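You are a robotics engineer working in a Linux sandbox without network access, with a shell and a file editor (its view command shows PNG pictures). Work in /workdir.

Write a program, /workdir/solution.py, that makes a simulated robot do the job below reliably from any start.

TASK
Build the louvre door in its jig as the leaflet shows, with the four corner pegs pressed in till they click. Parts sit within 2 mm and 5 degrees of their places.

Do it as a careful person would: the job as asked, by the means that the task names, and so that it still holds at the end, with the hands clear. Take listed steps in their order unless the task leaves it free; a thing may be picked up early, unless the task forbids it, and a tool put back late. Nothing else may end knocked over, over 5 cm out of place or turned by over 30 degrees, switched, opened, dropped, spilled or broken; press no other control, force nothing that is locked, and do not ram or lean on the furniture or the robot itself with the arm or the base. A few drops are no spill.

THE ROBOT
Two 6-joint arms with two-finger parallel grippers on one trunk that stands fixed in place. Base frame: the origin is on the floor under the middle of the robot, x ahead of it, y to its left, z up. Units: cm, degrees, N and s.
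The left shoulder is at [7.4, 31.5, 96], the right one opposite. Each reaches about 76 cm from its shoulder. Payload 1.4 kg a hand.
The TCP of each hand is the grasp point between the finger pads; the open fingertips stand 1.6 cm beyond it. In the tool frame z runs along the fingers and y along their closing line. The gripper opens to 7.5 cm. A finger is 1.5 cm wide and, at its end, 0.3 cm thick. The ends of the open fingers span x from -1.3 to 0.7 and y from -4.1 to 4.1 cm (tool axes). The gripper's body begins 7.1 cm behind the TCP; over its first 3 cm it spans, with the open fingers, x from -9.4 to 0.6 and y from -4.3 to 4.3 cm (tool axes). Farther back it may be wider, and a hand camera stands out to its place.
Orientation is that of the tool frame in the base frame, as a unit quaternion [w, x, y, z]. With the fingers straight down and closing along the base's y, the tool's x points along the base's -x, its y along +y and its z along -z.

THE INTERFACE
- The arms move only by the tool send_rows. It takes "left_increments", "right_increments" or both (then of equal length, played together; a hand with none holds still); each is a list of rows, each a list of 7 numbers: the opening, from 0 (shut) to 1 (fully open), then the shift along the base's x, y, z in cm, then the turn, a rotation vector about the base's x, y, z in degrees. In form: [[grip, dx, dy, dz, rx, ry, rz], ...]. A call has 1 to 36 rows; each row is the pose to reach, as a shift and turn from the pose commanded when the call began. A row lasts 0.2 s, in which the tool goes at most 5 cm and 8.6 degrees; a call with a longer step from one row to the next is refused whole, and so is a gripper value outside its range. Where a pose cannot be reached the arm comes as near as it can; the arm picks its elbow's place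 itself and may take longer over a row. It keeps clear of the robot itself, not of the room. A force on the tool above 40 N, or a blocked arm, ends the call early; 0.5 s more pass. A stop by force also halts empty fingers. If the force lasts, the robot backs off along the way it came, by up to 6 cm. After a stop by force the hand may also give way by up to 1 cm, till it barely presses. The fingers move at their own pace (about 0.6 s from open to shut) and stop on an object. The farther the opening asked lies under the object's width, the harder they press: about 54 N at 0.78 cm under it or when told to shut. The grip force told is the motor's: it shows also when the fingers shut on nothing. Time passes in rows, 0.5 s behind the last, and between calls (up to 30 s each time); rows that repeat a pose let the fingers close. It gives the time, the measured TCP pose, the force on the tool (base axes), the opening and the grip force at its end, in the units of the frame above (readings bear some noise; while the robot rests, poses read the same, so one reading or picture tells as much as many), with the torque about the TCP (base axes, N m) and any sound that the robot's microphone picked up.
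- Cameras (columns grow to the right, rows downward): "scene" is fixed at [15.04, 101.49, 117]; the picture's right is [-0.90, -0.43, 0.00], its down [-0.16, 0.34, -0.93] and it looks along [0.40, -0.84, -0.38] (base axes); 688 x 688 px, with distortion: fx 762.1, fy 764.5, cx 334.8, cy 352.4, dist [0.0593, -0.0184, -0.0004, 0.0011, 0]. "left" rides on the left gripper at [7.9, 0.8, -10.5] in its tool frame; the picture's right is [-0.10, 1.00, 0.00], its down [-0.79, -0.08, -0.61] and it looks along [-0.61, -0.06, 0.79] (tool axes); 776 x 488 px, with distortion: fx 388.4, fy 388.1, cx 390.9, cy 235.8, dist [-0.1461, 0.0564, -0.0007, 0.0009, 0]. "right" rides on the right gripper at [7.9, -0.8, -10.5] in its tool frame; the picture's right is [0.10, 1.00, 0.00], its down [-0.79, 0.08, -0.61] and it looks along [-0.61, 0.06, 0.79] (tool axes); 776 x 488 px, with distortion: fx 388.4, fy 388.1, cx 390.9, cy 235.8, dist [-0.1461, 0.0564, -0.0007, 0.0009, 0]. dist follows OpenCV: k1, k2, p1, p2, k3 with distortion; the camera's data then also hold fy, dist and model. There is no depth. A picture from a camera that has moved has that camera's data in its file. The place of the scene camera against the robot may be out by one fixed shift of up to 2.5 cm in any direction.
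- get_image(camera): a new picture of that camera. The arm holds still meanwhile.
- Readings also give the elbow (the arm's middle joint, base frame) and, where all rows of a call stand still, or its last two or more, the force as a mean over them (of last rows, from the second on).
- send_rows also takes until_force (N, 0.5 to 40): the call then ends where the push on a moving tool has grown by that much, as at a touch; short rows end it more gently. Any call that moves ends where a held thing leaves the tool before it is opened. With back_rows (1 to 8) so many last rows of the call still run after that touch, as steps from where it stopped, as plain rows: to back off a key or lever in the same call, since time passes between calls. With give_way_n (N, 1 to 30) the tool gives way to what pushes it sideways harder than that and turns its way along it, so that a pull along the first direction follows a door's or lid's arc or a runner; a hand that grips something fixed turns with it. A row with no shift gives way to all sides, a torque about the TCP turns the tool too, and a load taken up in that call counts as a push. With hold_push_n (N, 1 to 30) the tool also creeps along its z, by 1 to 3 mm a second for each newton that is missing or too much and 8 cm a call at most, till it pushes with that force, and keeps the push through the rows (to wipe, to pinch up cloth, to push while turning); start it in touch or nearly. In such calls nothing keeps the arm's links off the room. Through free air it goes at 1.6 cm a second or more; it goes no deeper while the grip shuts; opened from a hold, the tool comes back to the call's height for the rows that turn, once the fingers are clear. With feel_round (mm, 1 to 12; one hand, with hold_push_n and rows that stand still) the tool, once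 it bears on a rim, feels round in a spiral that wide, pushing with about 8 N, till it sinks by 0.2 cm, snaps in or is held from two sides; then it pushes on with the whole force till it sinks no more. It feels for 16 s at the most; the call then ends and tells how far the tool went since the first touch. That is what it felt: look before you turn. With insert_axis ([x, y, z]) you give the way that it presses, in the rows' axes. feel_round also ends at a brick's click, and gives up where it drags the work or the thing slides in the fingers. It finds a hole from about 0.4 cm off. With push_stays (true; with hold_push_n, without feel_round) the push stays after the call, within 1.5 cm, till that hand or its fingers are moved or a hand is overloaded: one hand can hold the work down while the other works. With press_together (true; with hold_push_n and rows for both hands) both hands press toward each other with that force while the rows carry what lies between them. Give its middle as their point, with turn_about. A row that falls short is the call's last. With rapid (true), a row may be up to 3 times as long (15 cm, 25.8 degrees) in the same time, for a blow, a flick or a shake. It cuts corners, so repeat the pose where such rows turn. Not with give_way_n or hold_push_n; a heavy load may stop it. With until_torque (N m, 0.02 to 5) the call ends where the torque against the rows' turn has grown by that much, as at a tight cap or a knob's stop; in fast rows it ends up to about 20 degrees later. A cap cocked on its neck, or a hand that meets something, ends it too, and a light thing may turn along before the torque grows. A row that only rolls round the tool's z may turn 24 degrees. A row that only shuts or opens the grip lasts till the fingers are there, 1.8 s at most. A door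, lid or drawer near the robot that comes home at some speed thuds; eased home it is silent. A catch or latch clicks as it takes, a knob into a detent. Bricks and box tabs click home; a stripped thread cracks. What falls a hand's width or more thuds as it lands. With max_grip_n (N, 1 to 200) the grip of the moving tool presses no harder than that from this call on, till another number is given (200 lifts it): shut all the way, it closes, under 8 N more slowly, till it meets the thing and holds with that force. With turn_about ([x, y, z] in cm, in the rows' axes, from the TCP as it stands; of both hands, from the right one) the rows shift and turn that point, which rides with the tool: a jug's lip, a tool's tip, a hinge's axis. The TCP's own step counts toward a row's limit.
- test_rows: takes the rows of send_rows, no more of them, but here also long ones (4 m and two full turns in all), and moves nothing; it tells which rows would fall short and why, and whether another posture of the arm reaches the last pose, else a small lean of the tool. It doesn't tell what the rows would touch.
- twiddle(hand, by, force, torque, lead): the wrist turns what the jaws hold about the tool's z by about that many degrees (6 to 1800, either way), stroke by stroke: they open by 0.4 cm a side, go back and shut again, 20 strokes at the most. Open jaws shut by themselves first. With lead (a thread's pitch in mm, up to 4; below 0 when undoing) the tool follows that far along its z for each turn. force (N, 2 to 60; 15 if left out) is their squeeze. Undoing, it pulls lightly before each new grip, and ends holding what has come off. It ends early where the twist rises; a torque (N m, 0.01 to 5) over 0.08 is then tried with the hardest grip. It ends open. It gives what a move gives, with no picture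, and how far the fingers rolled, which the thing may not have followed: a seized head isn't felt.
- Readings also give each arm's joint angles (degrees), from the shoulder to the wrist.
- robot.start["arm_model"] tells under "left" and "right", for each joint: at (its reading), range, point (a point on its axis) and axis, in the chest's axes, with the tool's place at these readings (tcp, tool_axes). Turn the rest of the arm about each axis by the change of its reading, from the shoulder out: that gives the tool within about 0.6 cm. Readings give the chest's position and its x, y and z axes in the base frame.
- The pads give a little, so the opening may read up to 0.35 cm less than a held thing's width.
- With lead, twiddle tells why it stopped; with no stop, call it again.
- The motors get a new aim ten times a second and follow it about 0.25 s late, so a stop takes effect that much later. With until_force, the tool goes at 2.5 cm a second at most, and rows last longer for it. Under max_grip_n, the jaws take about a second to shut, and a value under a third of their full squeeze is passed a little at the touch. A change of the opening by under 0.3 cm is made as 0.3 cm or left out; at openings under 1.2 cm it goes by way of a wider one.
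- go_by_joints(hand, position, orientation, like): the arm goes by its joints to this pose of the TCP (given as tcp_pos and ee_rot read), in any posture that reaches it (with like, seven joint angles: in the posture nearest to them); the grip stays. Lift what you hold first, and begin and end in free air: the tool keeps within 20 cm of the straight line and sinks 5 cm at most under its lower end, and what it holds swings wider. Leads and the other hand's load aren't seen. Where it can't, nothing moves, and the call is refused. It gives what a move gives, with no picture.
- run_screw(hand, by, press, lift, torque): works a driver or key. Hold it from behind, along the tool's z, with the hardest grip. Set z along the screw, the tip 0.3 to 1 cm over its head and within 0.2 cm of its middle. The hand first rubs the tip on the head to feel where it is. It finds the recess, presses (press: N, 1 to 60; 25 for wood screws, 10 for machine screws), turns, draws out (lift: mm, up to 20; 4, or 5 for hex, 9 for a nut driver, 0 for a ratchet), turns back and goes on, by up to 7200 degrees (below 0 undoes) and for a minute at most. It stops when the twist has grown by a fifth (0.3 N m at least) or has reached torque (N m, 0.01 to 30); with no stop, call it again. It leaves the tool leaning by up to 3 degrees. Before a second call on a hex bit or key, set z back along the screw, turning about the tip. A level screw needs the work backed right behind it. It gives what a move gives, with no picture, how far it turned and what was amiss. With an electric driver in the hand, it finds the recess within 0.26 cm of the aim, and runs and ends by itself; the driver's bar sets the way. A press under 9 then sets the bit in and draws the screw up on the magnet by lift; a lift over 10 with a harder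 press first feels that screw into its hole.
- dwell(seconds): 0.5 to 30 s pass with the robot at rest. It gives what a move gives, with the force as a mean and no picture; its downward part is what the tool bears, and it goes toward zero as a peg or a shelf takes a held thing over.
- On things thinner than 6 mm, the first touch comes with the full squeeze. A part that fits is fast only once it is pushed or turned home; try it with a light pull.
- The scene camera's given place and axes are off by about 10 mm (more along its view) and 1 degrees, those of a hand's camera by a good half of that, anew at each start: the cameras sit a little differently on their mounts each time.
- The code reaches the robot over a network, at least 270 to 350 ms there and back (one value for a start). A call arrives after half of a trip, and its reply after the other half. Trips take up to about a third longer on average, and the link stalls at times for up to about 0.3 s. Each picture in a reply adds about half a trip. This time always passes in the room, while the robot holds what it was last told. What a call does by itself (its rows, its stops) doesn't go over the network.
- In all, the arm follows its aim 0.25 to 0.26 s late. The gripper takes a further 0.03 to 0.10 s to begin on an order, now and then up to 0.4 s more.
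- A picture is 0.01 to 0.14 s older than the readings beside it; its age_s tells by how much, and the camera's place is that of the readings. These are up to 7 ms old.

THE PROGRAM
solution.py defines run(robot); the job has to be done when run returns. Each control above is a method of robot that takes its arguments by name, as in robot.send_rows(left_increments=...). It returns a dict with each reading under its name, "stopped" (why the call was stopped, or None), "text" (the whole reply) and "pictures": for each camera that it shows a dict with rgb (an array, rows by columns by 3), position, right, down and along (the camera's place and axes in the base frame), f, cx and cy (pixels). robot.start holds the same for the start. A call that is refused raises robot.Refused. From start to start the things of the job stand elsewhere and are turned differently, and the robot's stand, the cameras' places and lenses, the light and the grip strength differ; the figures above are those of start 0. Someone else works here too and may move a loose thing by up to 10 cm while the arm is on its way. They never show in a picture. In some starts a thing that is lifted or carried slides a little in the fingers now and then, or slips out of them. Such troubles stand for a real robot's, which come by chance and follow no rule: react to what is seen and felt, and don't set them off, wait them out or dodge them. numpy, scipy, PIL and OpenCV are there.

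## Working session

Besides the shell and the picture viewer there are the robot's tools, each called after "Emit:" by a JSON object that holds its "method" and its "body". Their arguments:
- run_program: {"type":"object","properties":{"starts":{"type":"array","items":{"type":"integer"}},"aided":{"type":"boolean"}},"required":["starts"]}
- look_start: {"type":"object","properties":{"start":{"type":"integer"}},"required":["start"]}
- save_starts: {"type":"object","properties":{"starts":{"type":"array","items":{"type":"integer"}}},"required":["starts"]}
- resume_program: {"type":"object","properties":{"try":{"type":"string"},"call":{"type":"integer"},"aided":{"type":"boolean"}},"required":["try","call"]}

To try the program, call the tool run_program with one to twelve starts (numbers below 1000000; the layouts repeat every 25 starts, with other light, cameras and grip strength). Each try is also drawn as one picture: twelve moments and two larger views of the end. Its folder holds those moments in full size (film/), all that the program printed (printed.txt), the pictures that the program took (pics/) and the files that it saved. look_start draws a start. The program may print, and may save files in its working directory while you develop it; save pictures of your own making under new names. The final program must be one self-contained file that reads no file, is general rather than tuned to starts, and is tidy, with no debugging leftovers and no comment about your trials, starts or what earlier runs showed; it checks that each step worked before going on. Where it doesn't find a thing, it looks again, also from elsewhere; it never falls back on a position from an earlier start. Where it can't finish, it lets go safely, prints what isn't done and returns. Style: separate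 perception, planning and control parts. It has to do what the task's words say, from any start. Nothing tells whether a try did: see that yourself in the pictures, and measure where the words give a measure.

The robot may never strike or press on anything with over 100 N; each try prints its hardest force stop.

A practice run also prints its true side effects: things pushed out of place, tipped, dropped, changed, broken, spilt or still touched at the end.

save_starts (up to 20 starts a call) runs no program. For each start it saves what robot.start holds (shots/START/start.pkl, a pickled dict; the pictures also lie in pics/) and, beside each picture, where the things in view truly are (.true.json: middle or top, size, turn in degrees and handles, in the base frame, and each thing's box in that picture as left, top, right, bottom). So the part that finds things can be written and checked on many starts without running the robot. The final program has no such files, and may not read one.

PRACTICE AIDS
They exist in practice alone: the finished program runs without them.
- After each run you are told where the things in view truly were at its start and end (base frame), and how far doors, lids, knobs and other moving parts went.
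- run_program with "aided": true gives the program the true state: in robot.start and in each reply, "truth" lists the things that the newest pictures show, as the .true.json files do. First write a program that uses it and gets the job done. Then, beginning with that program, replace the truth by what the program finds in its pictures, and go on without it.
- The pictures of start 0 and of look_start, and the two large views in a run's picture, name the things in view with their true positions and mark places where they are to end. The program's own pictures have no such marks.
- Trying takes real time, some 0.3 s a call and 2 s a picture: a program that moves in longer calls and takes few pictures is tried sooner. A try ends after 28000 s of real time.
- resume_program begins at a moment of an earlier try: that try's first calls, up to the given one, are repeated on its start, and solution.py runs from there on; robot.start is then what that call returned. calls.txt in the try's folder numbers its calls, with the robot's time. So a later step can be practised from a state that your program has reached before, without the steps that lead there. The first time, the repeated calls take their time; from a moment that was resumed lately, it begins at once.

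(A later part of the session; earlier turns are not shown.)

```bash
cd /workdir; cat src/h_control.py src/i_scout.py
```

```text
# ======================================================================================
# Control: one arm with its gripper and camera
# ======================================================================================

FULL_OPENING, NARROW = 7.5, 1.3
FLEX = 0.08  # cm per N by which the arm bends without its motors reading it
JOINT_LAG = np.array([0.1, 0.33, 0.15, 0.2, 0.2, 0.1])


class Arm:
    """Moves are given as true poses of the tool; the calibration turns them into what the motors read."""

    def __init__(self, robot, hand, calibration):
        self.robot, self.hand, self.calibration = robot, hand, calibration
        self.note(robot.start)
        self.aim, self.lead, self.opening = self.reading, np.zeros(6), self.width
        self.given_mount = inverse(self.reading) @ picture_pose(robot.start["pictures"][hand])
        self.mount = self.given_mount

    def note(self, reply):
        w, x, y, z = reply[f"{self.hand}_ee_rot"]
        self.reading = pose(reply[f"{self.hand}_tcp_pos"], Rotation.from_quat([x, y, z, w]).as_matrix())
        self.width, self.force, self.reply = reply[f"{self.hand}_gripper_width"], reply[f"{self.hand}_contact_force"], reply

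    @property
    def tool(self):
        return self.calibration.truly(self.hand, self.reading)

    def as_read(self, tool):
        return self.calibration.as_read(self.hand, tool)

    def reaches(self, tool, room=2.0):
        return joint_room(backward(self.hand, self.as_read(tool))) > room

    def rows(self, readings):
        """Rows for as many of these poses as one call takes; each joint is led by what friction holds it back."""
        def led(reading):
            joints = backward(self.hand, reading)
            return forward(self.hand, joints + self.lead) @ inverse(forward(self.hand, joints)) @ reading

        start, rows = led(self.aim), []
        for reading in readings[:36]:
            if np.linalg.norm(rotvec(reading[:3, :3] @ start[:3, :3].T)) > 125:
                break
            change = backward(self.hand, reading) - backward(self.hand, self.aim)
            self.aim, self.lead = reading, np.clip(self.lead + 2 * change, -JOINT_LAG, JOINT_LAG)
            at = led(reading)
            rows.append(np.r_[self.opening / FULL_OPENING, at[:3, 3] - start[:3, 3], rotvec(at[:3, :3] @ start[:3, :3].T)])
        return np.round(rows, 4).tolist()

    def play(self, readings, **options):
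        """Send these poses as rows; tells whether they all ran."""
        while readings:
            aim, rows = self.aim, self.rows(readings)
            try:
                reply = self.robot.send_rows(**{f"{self.hand}_increments": rows}, **options)
            except self.robot.Refused as refusal:
                self.aim = aim
                raise Trouble(f"a move was refused: {refusal}") from refusal
            self.note(reply)
            if reply["stopped"] or any("out of reach" in key for key in reply):
                self.aim, self.lead = self.reading, np.zeros(6)
                return False
            readings = readings[len(rows):]
        return True

    def trace(self, tools, step=2.0, **options):
        """Go through these poses in straight lines."""
        return self.play(self.bridge(map(self.as_read, tools), step), **options)

    def move(self, tool, step=2.0, **options):
        return self.trace([tool], step, **options)

    def miss(self, tool, points):
        return np.linalg.norm(apply(self.tool, points) - apply(tool, points), axis=1).max()

    def settle(self, tool, points=((0, 0, FINGER_TIP),), tolerance=0.12, tries=4):
        """In free air: correct the aim until these points of the tool are where they should be."""
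        for _ in range(tries):
            if self.miss(tool, points) < tolerance:
                break
            self.aim = between(self.aim, self.reading, 0.65)
            self.move(tool)

    def push(self, tool, force):
        """Aim so far beyond this pose that the fingertips, held there, push with this force."""
        reading = self.as_read(tool)
        joints = backward(self.hand, reading)
        aim = forward(self.hand, joints + give(self.hand, joints, force)) @ inverse(forward(self.hand, joints)) @ reading
        return self.play(self.bridge([aim], 0.6))

    def touch_down(self, tool):
        """Lower the tool to this pose and on, till it bears on something; tells how much lower that lay."""
        for depth in (0.45, 0.85, 1.25):
            self.move(shift(z=-depth) @ tool, step=0.5)
            sunk = tool[2, 3] - self.tool[2, 3]
            if sunk < depth - 0.22:
                break
        return max(0.0, sunk - 0.3)

    def haul(self, end):
        """Drag what the fingers hold to this pose, with as much force as that takes."""
        start = wanted = here = self.tool
        way, force = (end - start)[:3, 3], np.zeros(3)
        length = np.linalg.norm(way)
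        for _ in range(int(length) + 16):
            here = shift(*-FLEX * force) @ self.tool
            gone = (here - start)[:3, 3] @ way / length
            force += 1.5 * (wanted - here)[:3, 3]
            LOG("   haul", round(gone, 1), force, (wanted - here)[:3, 3], self.force)  # dev
            wanted = between(start, end, np.clip((gone + 1.2) / length, 0, 1))
            if gone > length - 0.25 or np.linalg.norm(force) > 30 or not self.push(shift(*FLEX * force) @ wanted, force):
                break
        self.move(here, step=1.0)

    def press(self, tool):
        """Bear down from this pose ever harder, following what gives way; tells whether it clicked."""
        wanted, force = tool, 0.0
        for _ in range(24):
            force = max(0.0, force + 6 * min(0.55, self.tool[2, 3] - wanted[2, 3]))
            wanted = shift(z=self.tool[2, 3] - 0.55 - tool[2, 3]) @ tool
            moved = self.push(wanted, -force * UP)
            LOG("   press", round(force, 1), apply(self.tool, (0, 0, 1.6)) - apply(tool, (0, 0, 1.6)), self.force)  # dev
            if "snap" in self.reply.get("heard", ""):
                return True
            if not moved or force > 42 or self.force[2] > 32 or np.linalg.norm((self.tool - tool)[:2] @ FINGERTIPS[:, 3]) > 1.6:
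                break
        return False

    def grip(self, opening, **options):
        self.opening = opening
        self.play([self.aim], **options)

    def travel(self, tool, obstacles, load, opening):
        """Go by the shortest free way to a pose (a little lower, if need be), carrying these points or else with this opening."""
        def gap(reading, width=max(self.width, opening)):
            return min(clearance(self.calibration.truly(self.hand, reading), width, obstacles, load), clearance(reading, width, CHEST))

        ends = [self.as_read(shift(z=-drop) @ tool) for drop in (0, 0.8, 1.6, 2.4)]
        end = next((end for end in ends if joint_room(backward(self.hand, end)) > 0.5 and (end is ends[0] or gap(end) > 0.3)), ends[0])
        needed, tried = min(1.2, gap(self.aim) - 0.1, gap(end) - 0.1), []
        for path in routes(self.hand, self.aim, end):
            tried.append((min(map(gap, path)), path))
            if tried[-1][0] > needed:
                break
        least, path = max(tried, key=lambda entry: entry[0])
        if least < min(needed, 0):
            raise Trouble("no free way for the arm")
        rows = self.bridge(path + [end])
        if load is None:  # the fingers close up only once nothing is between them
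            hemmed_in = list(itertools.takewhile(lambda row: gap(row, opening) < 0.5, [self.aim, *rows[:-1]]))
            if opening < self.width - 0.3 and hemmed_in and self.play(rows[:len(hemmed_in)]):
                rows = rows[len(hemmed_in):]
            self.opening = opening
        if not self.play(rows):
            if load is not None or "left the tool" not in str(self.reply["stopped"]):
                way = (30, 25 * SIDE[self.hand], 105) - self.tool[:3, 3]
                self.move(shift(*4 * way / np.linalg.norm(way)) @ self.tool)
                raise Trouble("the arm was stopped on its way")
            self.travel(tool, obstacles, load, opening)

    def bridge(self, path, step=4.3):
        """The same path with rows put in where a step is too long."""
        rows = [self.aim]
        for reading in path:
            move = to_twist(inverse(rows[-1]) @ reading)
            count = int(max(np.linalg.norm(move[:3]) / step, np.linalg.norm(move[3:]) / min(6.8, 3 * step))) + 1
            rows += [between(rows[-1], reading, row / count) for row in range(1, count + 1)]
        return rows[1:]

    def look(self):
        picture = self.robot.get_image(camera=self.hand)["pictures"][self.hand]
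        self.reading = picture_pose(picture) @ inverse(self.given_mount)
        return View(picture, self.tool, self.mount, self.width, self.hand, self.reading)

    def find_camera(self, pictures):
        """Find where the camera truly sits from the fingers in these pictures, each given with its opening."""
        prior = carry_spread(spread(0.3, 0.3, 0.8, 0.35, 0.35, 0.35), self.given_mount)
        place, cov = np.eye(4), prior
        for picture, opening in pictures:
            fit = locate(View(picture, np.eye(4), self.given_mount), finger_shape(self.hand, opening), place, cov, searches=4)
            if fit.share > 0.6:
                place, cov = fit.pose, fit.cov
        self.mount = inverse(place) @ self.given_mount
        return cov is not prior


# ======================================================================================
# Control: both arms, and looking round with them
# ======================================================================================

class Rig:
    """The two arms over the bench; only one of them works at a time."""

    def __init__(self, robot):
        self.scene = Scene(Calibration())
        self.arms = {hand: Arm(robot, hand, self.scene.calibration) for hand in HANDS}
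        self.busy = set(HANDS)

    def carried(self, hand):
        load = self.scene.load
        return load.points if load and load.hand == hand else None

    def go(self, hand, tool, opening=NARROW):
        """Bring a hand to this pose, with the other one out of the way."""
        self.park(OTHER[hand])
        self.busy.add(hand)
        self.arms[hand].travel(tool, self.scene.obstacles(), self.carried(hand), opening)
        return self.arms[hand]

    def park(self, hand):
        if hand in self.busy:
            tool = shift(26, 48 * SIDE[hand], 96) @ pointing(20 * SIDE[hand], 10)
            self.arms[hand].travel(tool, self.scene.obstacles(), self.carried(hand), NARROW)
            self.busy.remove(hand)

    def look_at(self, hand, target, distance, yaw, pitch=0.0, roll=0.0):
        obstacles = self.scene.obstacles()
        for tool in viewpoints(target, distance, yaw, pitch, roll):
            if tool[2, 3] > 81 and joint_room(backward(hand, tool)) > 0 and self.arms[hand].reaches(tool) \
                    and clearance(tool, NARROW, obstacles, self.carried(hand)) > 2.5:
                return self.go(hand, tool).look()
        raise Trouble("no place to look from")


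# How each kind of part is laid out for the job: the kinds that look alike, their rolls, the heights of their tops.
LAID_OUT = {
    "right": [((RAIL, LEFT_STILE, RIGHT_STILE), (0,), (77.7, 76.8)), ((TRAY,), (0,), (75.9,))],
    "left": [((STRIP,), (0, 180, 40, -40), (76.9, 76, 75)), ((SLAT,), (0,), (77.7,))],
}
# Where to look for them: the place from the jig, the distance, yaw and pitch.
STATIONS = {
    "right": ((-15, -22, 34, 0), (0, -22, 34, 0), (14, -22, 34, 0, 10), (14, -45, 34, 0, 10),
              (0, -45, 34, 0), (-15, -45, 34, 0), (0, -36, 32, 80), (0, -22, 28, 80, 10)),
    "left": ((-10, 32, 34, 0), (6, 32, 34, 0), (0, 44, 32, -80), (0, 25, 30, -80)),
}


PEG_STATIONS = ((-15, -27, 26, 0), (-4, -27, 26, 0), (7, -27, 26, 0), (17, -27, 26, 0, 10), (17, -48, 26, 0, 10),
                (7, -48, 26, 0), (-4, -48, 26, 0), (-15, -48, 26, 0), (-14, -40, 26, 80), (-14, -24, 26, 80))


class Scout:
    """Finds things by looking round with the hands' cameras."""

    def __init__(self, rig):
        self.rig, self.scene = rig, rig.scene
        self.lost_at = {}

    def calibrate(self):
        """Find the cameras on the hands, the jig, and the errors of both arms."""
        for hand, arm in self.rig.arms.items():
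            wide = (arm.robot.start["pictures"][hand], arm.width)
            self.rig.park(hand)
            arm.find_camera([wide, (arm.look().picture, arm.width)])
        self.find_jig()
        self.scene.mark_out()
        for hand in ("right", "left"):
            side = SIDE[hand]
            for x, y, distance, yaw, pitch, roll in ((-4, 0, 30, -25, 10, 0), (-5, 4, 27, -90, 10, -20), (4, 4, 25, -85, 20, 30),
                                                     (-3, 0, 26, 10, 30, 0), (-8, 6, 24, 40, -5, 0)):
                target = self.scene.jig[:3, 3] + (x, y * side, 0)
                view = self.rig.look_at(hand, target, distance, yaw * side, pitch, roll * side)
                jig = self.scene.sight_jig(view)
                if jig is None:
                    self.find_jig(hand)
                else:
                    self.scene.weigh_corners(view, jig)
        if self.scene.red_at_foot < 0:
            self.scene.calibration.state[-1] += 180
        self.scene.first_jig = self.scene.jig

    def find_jig(self, hand=None):
        """Look for the jig from high up: with this hand where it last was, then all over the bench's middle."""
        places = [(hand, *self.scene.jig[:2, 3] - (3, 0))] if hand else []
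        for by, x, y in places + [("right", 44, 2), ("left", 40, 10), ("right", 32, -10), ("left", 52, 20), ("right", 52, -15)]:
            view = self.rig.look_at(by, (x, y, JIG_FLOOR), 36, -25 * SIDE[by], 5)
            if self.scene.find_jig(view, [self.scene.jig] if hand else []) is not None:
                return
        raise Trouble("the jig was not found")

    def sight_jig(self, view, least_share=0.5):
        """The jig's pose as this picture shows it; if it isn't there, it is looked for and the step has to begin anew."""
        jig = self.scene.sight_jig(view, least_share)
        if jig is None:
            self.find_jig(view.hand)
            raise Trouble("the jig had to be found anew")
        return jig

    def pictures(self, hand, stations):
        views = []
        for x, y, *how in stations:
            with contextlib.suppress(Trouble):
                views.append(self.rig.look_at(hand, (max(x, 26 if abs(how[1]) < 45 else 20), y, 76), *how))
        return views

    def survey(self, hand):
        """Note the parts that lie on this hand's side of the jig."""
        x0, y0 = self.scene.first_jig[:2, 3]
        views = self.pictures(hand, [(x0 + x, y0 + y, *how) for x, y, *how in STATIONS[hand]])
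        for kinds, rolls, heights in LAID_OUT[hand]:
            self.scene.discover(views, kinds, rolls, heights)

    def survey_pegs(self):
        """Pegs are small and have the bench's colour: look from low down."""
        x0, y0 = self.scene.first_jig[:2, 3]
        views = self.pictures("right", [(x0 + x, y0 + y, *how) for x, y, *how in PEG_STATIONS])
        self.confirm("right", PEG, self.scene.candidates(views, (PEG,), (0,), (75.4,)))

    def confirm(self, hand, kind, guesses):
        """Look closely at the likeliest of these readings of missing parts; notes and gives those that are borne out."""
        scene, checked, likely, sure, found = self.scene, [], [], [], []
        for guess in scene.best_of(guesses):
            if len(sure) >= scene.missing(kind) or len(checked) >= scene.missing(kind) + 4:
                break
            if guess.looks and guess.merit > -8 and not any(map(guess.overlaps, checked)):
                across = heading(guess.pose) % 180 - 90
                stations = [(19, yaw * SIDE[hand], pitch) for yaw, pitch in ((15, -5), (-70, 15))] if kind is PEG else \
                    [(27, across + yaw, pitch) for yaw, pitch in ((25, -10), (-25, 10))]
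                close = self.pictures(hand, [(*guess.pose[:2, 3], *how) for how in stations])
                checked.append(part := scene.reconsider(guess, close))
                firm = guess.share > kind.least_share + 0.11 and guess.merit > 40
                if part.share > kind.least_share + (-0.03 if firm else 0.1):
                    likely.append(part)
                if part.share > 0.72 and part.looks > 1 and not any(map(part.overlaps, sure + scene.parts)):
                    sure.append(part)
                LOG("   close", kind.name, guess.pose[:3, 3], round(guess.share, 2), round(guess.merit), "->", checked[-1].pose[:3, 3], checked[-1].pose[:3, 0], round(checked[-1].share, 2), round(checked[-1].merit), [v.number for v in close])  # dev
        for part in scene.best_of(likely):
            scene.add(part)
            found.append(part)
        return found

    def survey_anew(self, kind):
        """Forget where the loose parts of this kind were seen, and look for them again."""
        self.scene.parts = [part for part in self.scene.parts if part.kind is not kind]
        if kind is PEG:
            self.survey_pegs()
        else:
            self.survey("left" if kind in (SLAT, STRIP) else "right")
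        if kind in self.lost_at and not self.scene.known(kind):
            self.search(kind, self.lost_at[kind])

    def search(self, kind, near):
        """Look for a part of this kind round the place where it last was; it may lie in any way, on anything."""
        x, y = self.lost_at[kind] = near[:2]
        hand = HANDS[int(y < 0)]
        for stations in (((0, 0, 30, 0), (0, 0, 28, -70 * SIDE[hand], 10), (0, 0, 24, -30 * SIDE[hand], 15)),
                         ((-9, 9, 30, 0), (9, 9, 30, 0), (9, -9, 30, 0), (-9, -9, 30, 0), (0, 0, 36, 20 * SIDE[hand]))):
            views = self.pictures(hand, [(x + dx, y + dy, *how) for dx, dy, *how in stations])
            if found := self.confirm(hand, kind, self.scene.strays(views, kind)):
                for part in found:
                    part.sought = True
                return
```

```bash
cd /workdir; cat src/j_handler.py src/k_job.py
```

```text
# ======================================================================================
# Control: taking, laying down, inserting and pressing parts, and shifting the jig
# ======================================================================================

class Lost(Trouble):
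    """A part is not where it should be."""

    def __init__(self, kind, near):
        super().__init__(f"a {kind.name} was lost")
        self.kind, self.near = kind, near


class Handler:
    def __init__(self, rig, scout):
        self.rig, self.scout, self.scene = rig, scout, rig.scene
        self.strokes = 0

    def pick(self, plan):
        """Take the part and lift it; from then on plan.held is its pose in the tool frame."""
        scene, part, kind = self.scene, plan.part, plan.part.kind
        away = part.way_out
        arm = self.rig.go(plan.hand, shift(*away * HOVER) @ part.pose @ inverse(plan.held), plan.opening)
        place = scene.sight_close(arm.look(), part, scene.obstacles(part))
        scene.parts.remove(part)
        if place is None and not part.sought:
            raise Lost(kind, part.pose[:3, 3])
        if place is None and kind is not PEG:
            raise Trouble(f"what looked like a {kind.name} is none")
        part.pose = part.pose if place is None else place
        tool = part.pose @ inverse(plan.held)
        above = shift(*away * (kind.grip_depth + 0.5)) @ tool
        arm.move(above)
        arm.settle(above, tolerance=0.18)
        on_ground = abs(part.pose[2, 0]) < 0.7 if kind is PEG else away is UP and tilt(part.pose) > 20
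        if on_ground:
            part.pose = shift(z=-arm.touch_down(tool)) @ part.pose
        else:
            arm.move(tool, step=0.8)
            arm.settle(tool, tolerance=0.2, tries=2)
        LOG("    at grip", to_twist(inverse(tool) @ arm.tool))  # dev
        if on_ground and kind is STRIP or plan.roll and kind is SLAT:
            arm.grip(0, max_grip_n=4)
            LOG(f"    light width {arm.width:.2f}", to_twist(inverse(tool) @ arm.tool))  # dev
        plan.held = centred(kind, inverse(arm.tool) @ part.pose)
        if plan.roll and kind is SLAT:
            arm.move(shift(*away * 1.6) @ tool, step=0.4)
        arm.grip(0, max_grip_n=200)
        if abs(arm.width - plan.width + 0.12) > 0.3:
            LOG(f"    width {arm.width:.2f}")  # dev
            scene.failed_grips.append(tool)
            arm.grip(max(plan.opening, arm.width + 0.6))
            arm.move(shift(*away * HOVER) @ tool)
            raise Lost(kind, part.pose[:3, 3])
        scene.load = plan
        scene.vacated.setdefault(kind, []).append(part.pose)
        arm.move(shift(*away * HOVER) @ tool, step=1.2)
        if kind is SLAT and plan.width < 1 or kind is not PEG and scene.over_jig(part.pose):
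            part.pose = spare_place(scene, plan)
        self.check_load()

    def check_load(self):
        load = self.scene.load
        arm = self.rig.arms[load.hand]
        if arm.width < load.width - 0.4:
            self.scene.load = None
            raise Lost(load.part.kind, (arm.tool @ load.held)[:3, 3])

    def carry(self, tool):
        """Bring the held part to this pose of the tool, and see how it sits in the fingers; gives a picture from there."""
        scene, load = self.scene, self.scene.load
        arm = self.rig.go(load.hand, shift(z=1.0) @ tool @ shift(-1.2 if load.part.kind is SLAT else 1.0, 0.6, 0))
        before = arm.look()
        arm.move(tool)
        view = arm.look()
        self.check_load()
        load.has_slid |= scene.sight_load(view.in_common(before))
        return view

    def hand_over(self, seat):
        """Let the other hand take the held part, in a way that suits this seat."""
        scene, load = self.scene, self.scene.load
        plan = plan_hand_over(scene, load, seat)
        if plan is None:
            self.put_back()
            raise Trouble(f"the {seat.name} cannot be handed over")
        LOG("== hand over", round(plan.cost, 1), plan.part.pose[:3, 3], (plan.part.pose @ inverse(load.held))[:3, 2], (plan.part.pose @ inverse(plan.held))[:3, 2], "held", plan.held[:3, 3], plan.held[:3, 0])  # dev
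        self.carry(plan.part.pose @ inverse(load.held))
        giver, taker = self.rig.arms[load.hand], self.rig.arms[plan.hand]
        part = Part(seat.kind, giver.tool @ load.held, spread(0.7, 0.7, 0.7, 3, 3, 3))
        others, tool = gripper_blocks(load.width).moved(giver.tool), part.pose @ inverse(plan.held)
        self.rig.busy.add(plan.hand)
        taker.travel(tool @ shift(z=-DRAW_BACK), scene.obstacles() + others + part.blocks, None, plan.opening)
        for back in (HOVER + 2, HOVER - 1):
            taker.move(tool @ shift(z=-back))
            place = scene.sight_close(taker.look(), part, others.moved(part.pose @ inverse(giver.tool @ load.held)))
            if place is None:
                taker.move(tool @ shift(z=-DRAW_BACK))
                raise Trouble(f"the {seat.name} is not seen in the other hand")
            part.pose, part.cov, tool = place, spread(0.1, 0.1, 0.1, 1, 1, 1), place @ inverse(plan.held)
        taker.settle(tool @ shift(z=-2.2), tolerance=0.18)
        taker.move(tool, step=0.8)
        taker.settle(tool, tolerance=0.2, tries=2)
        plan.held = centred(seat.kind, inverse(taker.tool) @ part.pose)
        LOG("    at grip", to_twist(inverse(tool) @ taker.tool))  # dev
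        taker.grip(0, max_grip_n=200)
        taken = abs(taker.width - plan.width + 0.12) < 0.3
        leaver = giver if taken else taker
        leaver.grip(leaver.width + 1.6)
        leaver.move(leaver.tool @ shift(z=-DRAW_BACK))
        if not taken:
            raise Trouble(f"the other hand did not get hold of the {seat.name}")
        plan.part.pose, scene.load = spare_place(scene, plan), plan
        self.check_load()

    def sight_target(self, tool, sure):
        """Look at the held part and at the door from this pose; gives the picture and the jig's pose as it shows it."""
        view = self.carry(tool)
        return view, self.scout.sight_jig(view, 0.5 if sure else 0.7)

    def release(self, away):
        """Ease off, open and draw back this way."""
        load, self.scene.load = self.scene.load, None
        arm = self.rig.arms[load.hand]
        tool = arm.tool
        arm.move(tool)
        arm.grip(load.width + (0.5 if load.part.kind is SLAT else 1.2))
        arm.move(shift(*away * HOVER) @ tool, step=1.0)
        return arm.look()

    def lay_down(self, place):
        """Put the held part down with this pose, and see how it has come to lie."""
        load, kind = self.scene.load, self.scene.load.part.kind
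        arm = self.rig.go(load.hand, shift(z=HOVER / 2) @ place @ inverse(load.held))
        arm.settle(shift(z=HOVER / 2) @ place @ inverse(load.held))
        arm.move(shift(z=-0.35) @ place @ inverse(load.held), step=0.7)
        self.check_load()
        view = self.release(UP)
        part = Part(kind, place, carry_spread(spread(0.4, 0.8, 0.04, 0.5, 0.5, 1 + 10 / kind.size[0]), pose(matrix=place[:3, :3].T @ level(place)[:3, :3])))
        fit = self.scene.follow(part, [view], self.scene.obstacles())
        LOG(f"    laid v{view.number}", fit and (fit.count, round(fit.share, 2), to_twist(inverse(place) @ fit.pose)))  # dev
        if fit is None:
            raise Lost(kind, place[:3, 3])
        self.scene.add(part)

    def relay(self, sure):
        """Lay the held part on the jig's panel."""
        load = self.scene.load
        _, jig = self.sight_target(shift(z=HOVER) @ self.scene.jig @ load.target @ inverse(load.held), sure)
        self.lay_down(jig @ load.target)

    def put_back(self):
        """Put the held part down where it was taken."""
        load = self.scene.load
        self.carry(shift(z=HOVER) @ load.part.pose @ inverse(load.held))
        self.lay_down(load.part.pose)

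    def insert(self, sure):
        """Lead the held part into its seat and let go of it there."""
        scene, load = self.scene, self.scene.load
        seat, kind = load.seat, load.part.kind

        def home():
            return seat.turned_like(seat.pose, load.target)

        def stations(jig):
            return jig @ seat.stations(home() @ inverse(load.held))

        def off():  # dev
            t, p = jig @ home(), arm.tool @ load.held  # dev
            s = (jig @ seat.pose)[:3, :3]  # dev
            return np.r_[s.T @ (p[:3, 3] - t[:3, 3]), s.T @ rotvec(p[:3, :3] @ t[:3, :3].T)]  # dev

        arm = self.rig.arms[load.hand]
        aside = shift(-1.8 * (kind is SLAT))  # a slat's pale end is seen best against the dark panel
        for _ in range({SLAT: 1, PEG: 3}.get(kind, 2)):  # a slat that hangs up swivels in the fingers, and has to be taken anew
            view, jig = self.sight_target(shift(z=1.0) @ stations(scene.jig)[0] @ aside, sure)
            scene.sight_guides(view, jig, seat)
            above, *onward = path = stations(jig)
            if load.has_slid and not all(map(arm.reaches, path)):
                break
            arm.move(above, step=0.8)
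            arm.settle(above, apply(load.held, kind.corners), tolerance=0.15)
            LOG("   above  ", off())  # dev
            for count, tool in enumerate(onward):
                if not (arm.push(tool, -3 * UP) if kind is PEG and count else arm.move(tool, step=0.4)):
                    break
                LOG("   station", off())  # dev
            self.check_load()
            shown, away = scene.sight_strained(arm.look()), jig[:3, :3] @ seat.way_out
            LOG("   DEPTH", seat.name, round(seat.height_of(inverse(jig) @ arm.tool @ load.held), 2), shown is not None and round(seat.height_of(inverse(shown) @ arm.tool @ load.held), 2))  # dev
            if seat.height_of(inverse(jig if shown is None else shown) @ arm.tool @ load.held) < (0.62 if kind is STRIP else 0.45):
                seat.note(seat.pose)
                return self.release(away)
            seat.misses += 1
            arm.move(shift(*away * ((above - arm.tool)[:3, 3] @ away + 1)) @ arm.tool, step=0.8)
        self.put_back()
        raise Trouble(f"the {seat.name} does not go in")

    def press(self, point):
        """Press on a point of the door with the shut fingertips; gives a picture from there and whether it clicked."""
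        scene = self.scene
        hand, tool = next(press_poses(scene, point), (None, None))
        if hand is None:
            raise Trouble("the place to press on is out of reach")
        arm = self.rig.go(hand, shift(z=3) @ scene.jig @ tool, opening=0)
        tool = self.scout.sight_jig(arm.look()) @ tool
        arm.move(shift(z=0.7) @ tool)
        arm.settle(shift(z=0.7) @ tool)
        clicked = arm.press(tool)
        arm.move(arm.tool, step=1.0)
        arm.move(shift(z=3) @ tool, step=1.0)
        return arm.look(), clicked

    def shift_jig(self, seat):
        """Slide the jig on its mat, stroke by stroke, to where the arms reach this seat."""
        scene = self.scene
        for tolerance in (1.6, 1.0, 1.0, 1.2, 1.6):
            goal, free = working_place(scene, seat), [hand for hand in HANDS if self.rig.carried(hand) is None]
            if jig_miss(scene.jig, goal) < tolerance or self.strokes > 24 or not (stroke := plan_haul(scene, goal, free)):
                return
            LOG("   jig", scene.jig[:2, 3], round(heading(scene.jig), 1), "miss", round(jig_miss(scene.jig, goal), 1))  # dev
            hand, tool, opening, end = stroke
            self.strokes += 1
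            arm = self.rig.go(hand, shift(z=HOVER) @ scene.jig @ tool, opening)
            jig = scene.sight_jig(arm.look())
            if jig is not None:
                arm.move(shift(z=2) @ jig @ tool)
                arm.settle(shift(z=2) @ jig @ tool)
                arm.move(jig @ tool, step=0.8)
                arm.settle(jig @ tool, tolerance=0.2, tries=2)
                arm.grip(0, max_grip_n=200)
                held = inverse(arm.tool) @ jig
                arm.haul(end @ inverse(jig @ tool) @ arm.tool)
                scene.calibration.forget_jig(arm.tool @ held)
                arm.grip(opening)
                arm.move(shift(z=HOVER) @ arm.tool, step=1.0)
            self.scout.find_jig(hand)


# ======================================================================================
# The job
# ======================================================================================

class Job:
    def __init__(self, robot):
        self.rig = Rig(robot)
        self.scene, self.scout = self.rig.scene, Scout(self.rig)
        self.handler = Handler(self.rig, self.scout)

    def fetch(self, seat):
        """Take up a part for this seat."""
        plan = plan_next(self.scene, seat)
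        if plan is None:
            self.scout.survey_anew(seat.kind)
            plan = plan_next(self.scene, seat)
        if plan is None:
            raise Trouble(f"there is no {seat.kind.name} in reach")
        LOG("==", seat.name, plan.hand, "cost", round(plan.cost, 1), "to seat" if plan.seat else "to hand" if plan.target is None else "to rest", plan.part.pose[:3, 3], "roll", plan.roll, "held", plan.held[:3, 3], plan.held[:3, 0])  # dev
        taken_from = plan.part.pose
        self.handler.pick(plan)
        if seat.kind is SLAT and plan.seat and plan.cost > 7 and np.linalg.norm((plan.part.pose - taken_from)[:2, 3]) > 2.5:
            self.handler.put_back()  # into a handier slot of the rack, for a better grip

    def looks_at(self, seat, view):
        """This picture, if any, and then more of them from round the seat; a slat must not be seen edge-on."""
        hand = view.hand if view else HANDS[int((self.scene.jig @ seat.pose)[1, 3] < 0)]
        yield from [view] if view and seat.kind is not SLAT else []
        for yaw, pitch in ((-65, -8), (-110, 0), (-40, -15)) if seat.kind is SLAT else ((-40, 15), (-85, 15), (0, 15)):
            yield self.rig.look_at(hand, (self.scene.jig @ seat.pose)[:3, 3], 20 if seat.kind is PEG else 26, yaw * SIDE[hand], pitch)

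    def inspect(self, seat, first_view=None):
        """See how the part in this seat sits; one that has gone astray counts as loose again."""
        scene, kind, amiss = self.scene, seat.kind, []
        for view in self.looks_at(seat, first_view):
            jig = scene.sight_jig(view) if view is first_view else self.scout.sight_jig(view)
            fit = None if jig is None else scene.sight_in_seat(view, jig, seat)
            LOG(f"  RESULT {seat.name} v{view.number}", fit and (fit.count, round(fit.share, 2), to_twist(inverse(seat.turned_like(seat.nominal, fit.pose)) @ fit.pose), round(seat.height_of(fit.pose), 2)))  # dev
            if fit and seat.height_of(fit.pose) < 0.25:
                return seat.note(fit.pose)
            amiss += [fit] if fit else []
            if len(amiss) > 1 and amiss[0].share + amiss[1].share > 1.4:
                break
        seat.taken, seat.presses = None, 0
        if not amiss:
            raise Lost(kind, (scene.jig @ seat.pose)[:3, 3])
        fit = max(amiss, key=lambda fit: fit.merit)
        scene.add(Part(kind, scene.jig @ fit.pose, fit.cov))
        raise Trouble(f"the {seat.name} does not sit right")

    def advance(self, seat, sure):
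        """Do the next thing that this seat needs."""
        self.handler.shift_jig(seat)
        if seat.taken is None:
            if self.scene.load is None:
                self.fetch(seat)
            elif self.scene.load.target is None:
                self.handler.hand_over(seat)
            elif self.scene.load.seat is None:
                self.handler.relay(sure)
            else:
                self.inspect(seat, self.handler.insert(sure))
                seat.done = seat.kind is not PEG
        elif seat.kind is PEG:
            view, clicked = self.handler.press(seat.taken[:3, 3] + (0, 0, PegShape.HALF))
            seat.presses += 1
            self.inspect(seat, view)
            seat.done = clicked or seat.presses > 1 and seat.taken[2, 3] < 2.2
        else:
            self.inspect(seat)
            seat.done = True

    def fill(self, seat):
        """Work on this seat till its part is home; what goes wrong is cleared up and tried anew."""
        troubles = 0
        for _ in range(40):
            if seat.done:
                return
            try:
                try:
                    self.advance(seat, sure=troubles > 0)
                except Trouble:
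                    if self.scene.load:
                        self.handler.check_load()
                    raise
            except Lost as lost:
                LOG("LOST", lost, lost.near)  # dev
                self.scout.search(lost.kind, lost.near)
            except Trouble as trouble:
                LOG("TROUBLE", trouble)  # dev
                troubles += 1
                if troubles > 5:
                    raise
        raise Trouble(f"the {seat.name} is not in")

    def review(self, step):
        """Look over the parts of a step once more; those that this picture does not bear out count as not done."""
        scene = self.scene
        hand = min(self.rig.busy, default="left")
        view = self.rig.look_at(hand, scene.jig[:3, 3] - (2, 0, 0), 32, -20 * SIDE[hand], 10)
        jig = scene.sight_jig(view)
        for seat in step:
            fit = None if jig is None else scene.sight_in_seat(view, jig, seat)
            LOG(f"  review {seat.name} v{view.number}", fit and (fit.count, round(fit.share, 2), round(seat.height_of(fit.pose), 2)))  # dev
            seat.done = fit is not None and seat.height_of(fit.pose) < 0.3

    def build(self):
        if self.scene.first_jig is None:  # dev
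            self.scout.calibrate()
            for hand in ("right", "left"):
                self.scout.survey(hand)
        for step in self.scene.steps:
            if all(seat.done for seat in step) and step is not self.scene.steps[-1]: continue  # dev
            for seat in step:
                if not seat.done: checkpoint(self)  # dev
                self.fill(seat)
            if step[0].kind is not PEG:
                self.review(step)
                for seat in step:
                    self.fill(seat)

    def finish(self):
        """Put down what is still held, and take the hands away."""
        with contextlib.suppress(Trouble):
            if self.scene.load:
                self.handler.put_back()
        with contextlib.suppress(Trouble):
            if self.scene.load:
                self.handler.lay_down(spare_place(self.scene, self.scene.load))
        for hand in HANDS:
            with contextlib.suppress(Trouble):
                self.rig.park(hand)


def run(robot):
    job = Job(robot)
    try:
        job.build()
    except Trouble as trouble:
        print(f"Stopped: {trouble}.")
    finally:
        job.finish()
    undone = [seat.name for seat in job.scene.seats if not seat.done]
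    print("Not done: " + ", ".join(undone) if undone else "The louvre door is built.")
```

```bash
cd /workdir; cat src/d_perception.py; cat dev/hooks.py dev/x8.py dev/res.sh dev/t34.py
```

```text
# ======================================================================================
# Perception: pictures and the fitting of shapes to their edges
# ======================================================================================

ANGLE_BINS = 12
BENCH_AREA = (6, -78), (82, 82)


def picture_pose(picture):
    left, _, right = np.linalg.svd(np.array([picture["right"], picture["down"], picture["along"]]).T)
    return pose(picture["position"], left @ right)


def sample(image, pixels):
    """Bilinear values of an image at pixels given as rows x columns x 2."""
    pixels = pixels.astype(np.float32)
    return cv2.remap(image, pixels[..., 0], pixels[..., 1], cv2.INTER_LINEAR, borderMode=cv2.BORDER_REPLICATE)


def edge_distances(slope_x, slope_y, strength):
    """For each edge direction, every pixel's distance from the nearest such edge, in quarters of a pixel."""
    channel = (slope_x ** 2 + slope_y ** 2).argmax(2)[..., None]
    dx, dy = (np.take_along_axis(slope, channel, 2)[..., 0] for slope in (slope_x, slope_y))
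    edges = cv2.Canny((dx * 16).astype(np.int16), (dy * 16).astype(np.int16), 8 * strength, 16 * strength,
                      L2gradient=True) > 0
    angle = np.arctan2(dy, dx) % np.pi * (ANGLE_BINS / np.pi)
    half = ANGLE_BINS / 2
    gaps = ((~edges | (np.abs((angle - k + half) % ANGLE_BINS - half) > 1)).astype(np.uint8) for k in range(ANGLE_BINS))
    return np.stack([cv2.convertScaleAbs(cv2.distanceTransform(gap, cv2.DIST_L2, 3), alpha=4) for gap in gaps])


def without_cast(image):
    """The picture with colours such that the gripper's body, at its lower edge, has its usual warm black."""
    body = np.median(image[400:440, 230:540].reshape(-1, 3), 0) + 1
    gains = np.clip(np.array([1.16, 1, 0.86]) * body[1] / body, 0.75, 1.3).astype(np.float32)
    return (255 - 255 * (1 - image.clip(0, 255) / 255) ** gains).astype(np.uint8)


def angle_bin(along):
    return np.round(np.arctan2(along[..., 0], -along[..., 1]) % np.pi * (ANGLE_BINS / np.pi)).astype(int) % ANGLE_BINS


class View:
    """One picture of a hand camera, with the camera's pose and the part that the gripper leaves free."""

    def __init__(self, picture, tool, mount, opening=None, hand=None, reading=None):
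        self.picture, self.rgb = picture, picture["rgb"]
        self.height, self.width = self.rgb.shape[:2]
        self.focal = np.array([picture["f"], picture["fy"]])
        self.centre = np.array([picture["cx"], picture["cy"]])
        self.dist = np.array(picture["dist"], float)
        self.tool, self.mount, self.hand, self.reading = tool, mount, hand, reading
        smooth = cv2.GaussianBlur(self.rgb.astype(np.float32), (0, 0), 0.7)
        self.slope_x = cv2.Sobel(smooth, -1, 1, 0, ksize=3) / 8
        self.slope_y = cv2.Sobel(smooth, -1, 0, 1, ksize=3) / 8
        self.balanced = without_cast(smooth)
        self.free = self.clear_of_gripper(opening)
        self.doubt = self._distances = None

    @property
    def camera(self):
        return self.tool @ self.mount

    def in_common(self, other):
        """This picture with only the edges that the other one shows, too: those of what rides with the camera."""
        view = copy.copy(self)
        weaker = (other.slope_x ** 2 + other.slope_y ** 2 - self.slope_x ** 2 - self.slope_y ** 2).sum(2, keepdims=True) < 0
        view.slope_x, view.slope_y = np.where(weaker, other.slope_x, self.slope_x), np.where(weaker, other.slope_y, self.slope_y)
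        view._distances = None
        return view

    def edge_distance(self, bins, rows, columns):
        if self._distances is None:
            grain = np.median(np.abs(self.slope_x).max(2))
            self._distances = edge_distances(self.slope_x, self.slope_y, np.clip(4.5 * grain, 3.0, 6.0))
        return self._distances[bins, rows, columns] / 4

    def clear_of_gripper(self, opening):
        covered = np.zeros((self.height, self.width), np.uint8)
        for piece in gripper_pieces(opening) if opening is not None else ():
            pixels = self.project(apply(inverse(self.mount), piece))
            cv2.fillConvexPoly(covered, cv2.convexHull(pixels.round().astype(np.int32)), 1)
        covered[[0, -1]] = covered[:, [0, -1]] = 1
        return cv2.dilate(covered, np.ones((7, 7))) == 0

    def project(self, points):
        """Pixels of points given in the camera's frame."""
        depth = np.maximum(points[..., 2], 0.5)
        x, y = points[..., 0] / depth, points[..., 1] / depth
        k1, k2, p1, p2, k3 = self.dist
        r = np.minimum(x * x + y * y, 2.5)
        gain = 1 + r * (k1 + r * (k2 + r * k3))
        return np.stack([x * gain + 2 * p1 * x * y + p2 * (r + 2 * x * x),
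                         y * gain + p1 * (r + 2 * y * y) + 2 * p2 * x * y], -1) * self.focal + self.centre

    def pixels(self, points):
        """Pixels of points given in the base frame."""
        return self.project(apply(inverse(self.camera), points))

    def indices(self, pixels):
        return (pixels[..., 1].round().clip(0, self.height - 1).astype(int),
                pixels[..., 0].round().clip(0, self.width - 1).astype(int))

    def shows(self, points):
        return self.free[self.indices(self.pixels(points))] & (apply(inverse(self.camera), points)[..., 2] > 3)

    def colours(self, points):
        return self.balanced[self.indices(self.pixels(points))].astype(float)


class Sighting:
    """A shape's pose as fitted in one picture."""

    def __init__(self, place, information, cov, seen, hits):
        self.pose, self.information, self.cov = place, information, cov
        self.seen, self.hits = seen, hits
        self.count = int(hits.sum())
        self.share = self.count / max(len(seen), 1)

    @property
    def merit(self):
        return self.count - 0.6 * (len(self.seen) - self.count)


def visible_edges(view, shape, place, others):
    """The shape's edge samples that nothing hides, with their pixels and their directions in the picture."""
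    to_camera = inverse(view.camera) @ place
    eye = inverse(to_camera)[:3, 3]
    points, tangents = shape.edges(eye)
    inside = apply(to_camera, points)
    pixels = view.project(inside)
    along = view.project(apply(to_camera, points + 0.02 * tangents)) - pixels
    length = np.linalg.norm(along, axis=1)
    seen = np.flatnonzero((inside[:, 2] > 3) & (length * inside[:, 2] > 0.005 * view.focal[0]))
    blocks = shape.blocks if others is None else shape.blocks + others.moved(inverse(place))
    seen = seen[~blocks.hide(points[seen], eye)]
    return seen, points[seen], pixels[seen], along[seen] / length[seen, None]


def search_pose(views, shape, place, cov, others=None, rounds=10, tries=300):
    """Annealed random search for the pose at which the shape's edges lie on edges of the pictures."""
    outlines = []
    for view in views:
        _, points, pixels, along = visible_edges(view, shape, place, others)
        keep = RANDOM.permutation(np.flatnonzero((np.abs(pixels - view.centre) < view.centre + 40).all(1)))[:220]
        outlines += [(view, points[keep], angle_bin(along[keep]))] if len(keep) >= 8 else []
    if not outlines:
        return place
    stiffness, mean, scatter, blur = np.linalg.inv(cov), np.zeros(6), cov, None
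    for step in range(rounds):
        twists = RANDOM.multivariate_normal(mean, scatter, tries * (4 if step == 0 else 1))
        twists[0] = mean
        turns = Rotation.from_rotvec(np.radians(twists[:, 3:])).as_matrix().transpose(0, 2, 1)
        score = -0.5 * ((twists @ stiffness) * twists).sum(1)
        for view, points, bins in outlines:
            pixels = view.project(apply(inverse(view.camera) @ place, points @ turns + twists[:, None, :3]))
            blur = blur or np.clip(np.median(pixels.std(0)) / 3, 1.5, 8)
            rows, columns = view.indices(pixels)
            match = 1 / (1 + (view.edge_distance(bins, rows, columns) / blur) ** 2) - 0.45
            score += (match * view.free[rows, columns]).sum(1)
        best = twists[np.argsort(-score)[:tries // 10]]
        mean, scatter = best[:8].mean(0), 1.1 * np.cov(best.T) + 1e-4 * cov
        blur = max(1.2 if len(views) == 1 else 2.5, 0.8 * blur)
    return place @ from_twist(best[0])


def edge_peaks(view, pixels, along, reach):
    """Offsets and strengths of the picture's edges across each sample."""
    normals = np.c_[-along[:, 1], along[:, 0]]
    steps = np.arange(-reach - 1, reach + 2.0)
    lines = pixels[:, None] + steps[None, :, None] * normals[:, None]
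    dx, dy = (sum(sample(slope, lines + aside * along[:, None]) for aside in (-1.5, 0, 1.5)) / 3
              for slope in (view.slope_x, view.slope_y))
    across = np.linalg.norm(dx * normals[:, :1, None] + dy * normals[:, 1:, None], axis=2)
    askew = np.linalg.norm(dx * along[:, :1, None] + dy * along[:, 1:, None], axis=2)[:, 1:-1]
    before, here, after = across[:, :-2], across[:, 1:-1], across[:, 2:]
    peak = (here > before) & (here >= after) & (here > 3) & (askew < 0.45 * here)
    offsets = steps[1:-1] + np.where(peak, 0.5 * (before - after) / np.minimum(before - 2 * here + after, -1e-6), 0)
    return normals, offsets, np.where(peak, here, 0)


def refine_pose(view, shape, place, guess, cov, others=None, reaches=(4, 3)):
    """Robust least squares on the edges near the shape's outline, held to the guess by its covariance."""
    stiffness, to_view = np.linalg.inv(cov), inverse(view.camera)
    nudges = [from_twist(step) for step in np.eye(6) * 0.01]
    for reach in reaches:
        seen, points, pixels, along = visible_edges(view, shape, place, others)
        free = view.free[view.indices(pixels)]
        seen, points, pixels, along = seen[free], points[free], pixels[free], along[free]
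        if len(seen) < 6:
            return Sighting(place, np.zeros((6, 6)), cov, seen, np.zeros(len(seen), bool))
        normals, offsets, strengths = edge_peaks(view, pixels, along, reach)
        rows = np.arange(len(seen))

        def across(at):
            return ((view.project(apply(to_view @ at, points)) - pixels) * normals).sum(1)

        slopes = np.stack([across(place @ nudge) for nudge in nudges], 1) / 0.01
        for width in np.maximum(reach * np.array([0.6, 0.45, 0.35, 0.28, 0.25]), 0.7):
            now = across(place)
            appeal = np.sqrt(strengths) * np.exp(-0.5 * ((offsets - now[:, None]) / (1.5 * width)) ** 2)
            chosen = appeal.argmax(1)
            found, miss = appeal[rows, chosen] > 1e-3, offsets[rows, chosen] - now
            weights = found / (1 + (miss / width) ** 2) ** 2
            information = slopes.T @ (slopes * weights[:, None])
            pull = slopes.T @ (weights * miss) - stiffness @ to_twist(inverse(guess) @ place)
            place = place @ from_twist(np.linalg.solve(information + stiffness, pull))
    return Sighting(place, information, np.linalg.inv(information + stiffness), seen, found & (np.abs(miss) < 1.3))


def locate(view, shape, guess, cov, others=None, searches=2, enough=None):
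    """The best fit of a shape near a guess; cov is the guess's covariance in the shape's own frame.

    With `enough`, the search is repeated for a while till the picture shows that share of the edges.
    """
    def worth(fit):
        away = to_twist(inverse(guess) @ fit.pose)
        return fit.merit - 0.5 * away @ np.linalg.solve(cov, away)

    best = refine_pose(view, shape, guess, guess, cov, others)
    for count in range(searches if enough is None else 8 * searches):
        if count >= searches and best.share > enough:
            break
        start = search_pose([view], shape, guess, cov, others)
        reaches = (4, 3) if count < searches else (12, 8, 5, 3)
        best = max(best, refine_pose(view, shape, start, guess, cov, others, reaches), key=worth)
    return best


def locate_either(view, shape, guess, narrow, wide, others=None, handicap=5):
    """Fit with the narrow covariance, unless the wide one gives a clearly better fit; tells whether it did."""
    near, far = (locate(view, shape, guess, cov, others, enough=0.55) for cov in (narrow, wide))
    LOG(f"      either {near.count} {near.share:.2f} {far.count} {far.share:.2f} gain {far.merit - near.merit:.0f}", to_twist(inverse(guess) @ far.pose))  # dev
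    return (far, True) if far.merit > near.merit + handicap + 0.1 * far.count else (near, False)


def propose(views, half_sizes, has_colour, height):
    """Flat poses, best first, at which a rectangle at this height matches the pictures' edges and colour."""
    length, width = half_sizes
    cell = 0.5 if width > 5 else 0.25 if length > 5 else 0.15
    middles = np.array([view.camera[:2, 3] + 22 * view.camera[:2, 2] for view in views])
    low, high = np.maximum(middles.min(0) - 36, BENCH_AREA[0]), np.minimum(middles.max(0) + 36, BENCH_AREA[1])
    ground = np.stack([*np.meshgrid(*map(np.arange, low, high, (cell, cell)), [height], indexing="ij")], -1)[:, :, 0]
    layers, weights = np.zeros((ANGLE_BINS + 1, *ground.shape[:2]), np.float32), 0.0
    for view in views:
        pixels, away = view.pixels(ground), np.linalg.norm(ground - view.camera[:3, 3], axis=2)
        weight = view.shows(ground) * ((view.camera[2, 3] - height) / away) ** 2
        rows, columns = view.indices(pixels)
        per_x, per_y = np.gradient(pixels, axis=(0, 1))
        for k, angle in enumerate(np.arange(ANGLE_BINS) * np.pi / ANGLE_BINS):
            gap = view.edge_distance(angle_bin(per_x * np.cos(angle) + per_y * np.sin(angle)), rows, columns)
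            layers[k] += weight * (1 / (1 + (gap * away / view.focal[0] / (1.4 * cell)) ** 2) - 0.4)
        layers[-1] += weight * np.where(has_colour(view.balanced[rows, columns].astype(np.float32)), 0.2, -1.0)
        weights = weights + weight
    margin = int(np.hypot(length, width) / cell) + 2
    layers = np.pad((layers / np.maximum(weights, 0.3)).astype(np.float32), ((0, 0), (margin,) * 2, (margin,) * 2))
    outline, inside = rectangle(length, width, 3 * cell)
    best, best_yaw = np.zeros(ground.shape[:2], np.float32), np.zeros(ground.shape[:2])
    for yaw in np.arange(0, 180, 100 * cell / length):
        along = outline.tangents @ rot(z=yaw).T
        bins = np.round(np.arctan2(along[:, 1], along[:, 0]) * ANGLE_BINS / np.pi).astype(int) % ANGLE_BINS
        places = np.round(np.vstack([outline.points, inside]) @ rot(z=yaw).T / cell).astype(int) + margin
        score = np.zeros_like(best)
        for k, (x, y, _) in zip(np.r_[bins, [-1] * len(inside)], places):
            score += layers[k, x:x + len(best), y:y + best.shape[1]]
        best_yaw[score > best] = yaw
        np.maximum(best, score, out=best)
    best /= 0.6 * len(outline.points) + 0.2 * len(inside)
    while best.max() > 0.15:
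        peak = np.unravel_index(best.argmax(), best.shape)
        found = pose(ground[peak], rot(z=best_yaw[peak]))
        best[(np.abs(apply(inverse(found), ground)[..., :2]) < (length, max(width, 0.8))).all(2)] = 0
        yield found


def rectangle(length, width, spacing):
    """The outline of a rectangle with these half sizes, and some points within it."""
    outline = Shape()
    for e in BOTH:
        outline.line((-length, e * width, 0), (length, e * width, 0), max(7, int(1.3 * length / spacing)))
        outline.line((e * length, -width, 0), (e * length, width, 0), max(3, int(1.3 * width / spacing)))
    along = np.linspace(-0.85, 0.85, max(6, int(length / spacing)))
    return outline, np.c_[along * length, np.resize([0.45, -0.45], len(along)) * width, 0 * along]


# ---- development hooks
import pickle, time
np.set_printoptions(precision=2, suppress=True, linewidth=200)
class Counter:
    def __init__(s, robot): s._r=robot; s.n=0; s.t=0
    def __getattr__(s, k):
        f=getattr(s._r,k)
        if k in('start','Refused'): return f
        def g(**kw):
            s.n+=1; r=f(**kw); s.t=r.get('time',s.t)
            if r.get('stopped'): LOG('   STOP',s.n,r['stopped'][:150])
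            for key in r:
                if 'heard' in key or 'reach' in key: LOG('   NOTE',s.n,key,r[key],*([r[key.split()[0]+k] for k in ('_tcp_pos','_ee_rot','_joint angles')] if 'reach' in key else []))
            return r
        return g
VIEWS=[0]; LOADS=[None]
_look=Arm.look
def look(self):
    v=_look(self); v.number=VIEWS[0]; VIEWS[0]+=1
    d={k:x for k,x in v.picture.items() if k!='rgb'}
    d['png']=cv2.imencode('.png',v.rgb)[1]
    pickle.dump(dict(pic=d,tool=v.tool,mount=v.mount,opening=self.width,hand=v.hand,reading=v.reading,call=self.robot.n,load=LOADS[0] and LOADS[0].load and LOADS[0].load.held,cal=(self.calibration.state.copy(),self.calibration.cov.copy())),open(f'v{v.number:03d}.pkl','wb'))
    return v
Arm.look=look
LOGF=open('log.txt','w'); ROBOT=[None]
def LOG(*a): print(f'[{ROBOT[0].n}]',*a,file=LOGF,flush=True)
_ci=Counter.__init__
def ci(s,robot): _ci(s,robot); ROBOT[0]=s
Counter.__init__=ci
KINDS={k.name:k for k in (LEFT_STILE,RIGHT_STILE,RAIL,PEG,SLAT,STRIP,TRAY)}
class _P(pickle.Pickler):
    def persistent_id(s,o):
        if isinstance(o,Kind): return ('kind',o.name)
        if isinstance(o,Counter): return ('robot',)
        if isinstance(o,type) and o.__name__ in globals() and globals()[o.__name__] is o and o.__module__==Job.__module__: return ('cls',o.__name__)
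        if isinstance(o,dict) and 'pictures' in o and 'text' in o: return ('reply',)
        if isinstance(o,list) and any(o is v for v in LEAD_IN.values()): return ('lead',[k for k,v in LEAD_IN.items() if v is o][0])
    def reducer_override(s,o):
        if type(o).__module__==Job.__module__ and not isinstance(o,type) and hasattr(o,'__dict__') and not callable(o): return (object.__new__,(type(o),),o.__dict__)
        return NotImplemented
def checkpoint(job):
    LOADS[0]=job.scene
    _P(open(f'ck{ROBOT[0].n}.pkl','wb')).dump(job); LOG('CHECKPOINT')
def restore(robot,path):
    class U(pickle.Unpickler):
        def persistent_load(s,i): return {'kind':lambda:KINDS[i[1]],'robot':lambda:robot,'cls':lambda:globals()[i[1]],'reply':lambda:None,'lead':lambda:LEAD_IN[i[1]]}[i[0]]()
    job=U(open(path,'rb')).load(); robot.n=int(path.split('ck')[-1][:-4]); return job
def refresh(job):
    sc=job.scene; old={s.name:s for s in sc.seats}; sc.steps=leaflet_steps()
    for new in sc.seats:
        o=old[new.name]; new.taken,new.done,new.presses=o.taken,o.done,getattr(o,'presses',0)
    sc.failed_grips=[]; job.handler.strokes=0
    if not hasattr(sc,'first_jig'): sc.first_jig=job.scout.first_jig; sc.fixtures+=Blocks.box((-80,-90,0),(80,-76,80),shift(*sc.first_jig[:2,3],BENCH))
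    if not hasattr(job.scout,'lost_at'): job.scout.lost_at={}
    if not hasattr(sc,'vacated'): sc.vacated={LEFT_STILE:shift(job.scout.first_jig[0,3],job.scout.first_jig[1,3]-19.5,76.3)}
    for p in sc.parts: p.sought=False
    sc.vacated={k:(v if isinstance(v,list) else [v]) for k,v in sc.vacated.items()}
def run(robot):
    robot=Counter(robot); job=Job(robot)
    try: job.build()
    except Trouble as t: LOG('FAILED',t); print('FAILED',t)
    checkpoint(job); job.finish()
#!/bin/bash
# res.sh RUN START CALL [python code run on job before going on]
cd /workdir
cat > /tmp/x.py <<EOT
def run(robot):
    robot=Counter(robot); job=restore(robot,'/workdir/runs/$(printf %03d $1)_start$2/ck$3.pkl'); refresh(job); scene=job.scene
    $4
    try: job.build()
    except Trouble as t: LOG('FAILED',t); print('FAILED',t)
    checkpoint(job); job.finish()
EOT
dev/build.sh dev/hooks.py /tmp/x.py
from tools import *
import lib
exec(open('/workdir/dev/hooks.py').read().split("VIEWS=[0]")[0],lib.__dict__)
src=open('/workdir/dev/hooks.py').read(); exec('KINDS='+src.split('KINDS=')[1],lib.__dict__)
class R: pass
def job_of(run,s,ck=None):
    d=f'/workdir/runs/{run:03d}_start{s}'
    if ck is None: ck=max(int(p.split('ck')[-1][:-4]) for p in glob.glob(d+'/ck*.pkl'))
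    return lib.restore(R(),f'{d}/ck{ck}.pkl')
def show(p): return p and f"{p.hand} {p.cost:.1f} {not p.seat and p.target[:2,3]} roll {p.roll} {p.held[:3,3]} {p.held[:3,0]}"
if __name__=='__main__':
  for s in (45,46,38):
    j=job_of(22,s); sc=j.scene
    for seat in sc.seats[:4]:
        if seat.taken is not None: seat.note(seat.taken)
    print(s,'jig',sc.jig[:3,3],heading(sc.jig))
    for seat in sc.steps[2]: seat.taken=None
    for p in sc.known(PEG):
        print('  peg',p.pose[:3,3],p.pose[:3,0],round(p.share,2))
        for seat in sc.steps[2]:
            print('     ',seat.name,show(plan_to_seat(sc,p,seat)),'|',show(plan_to_rest(sc,p,seat)))
```

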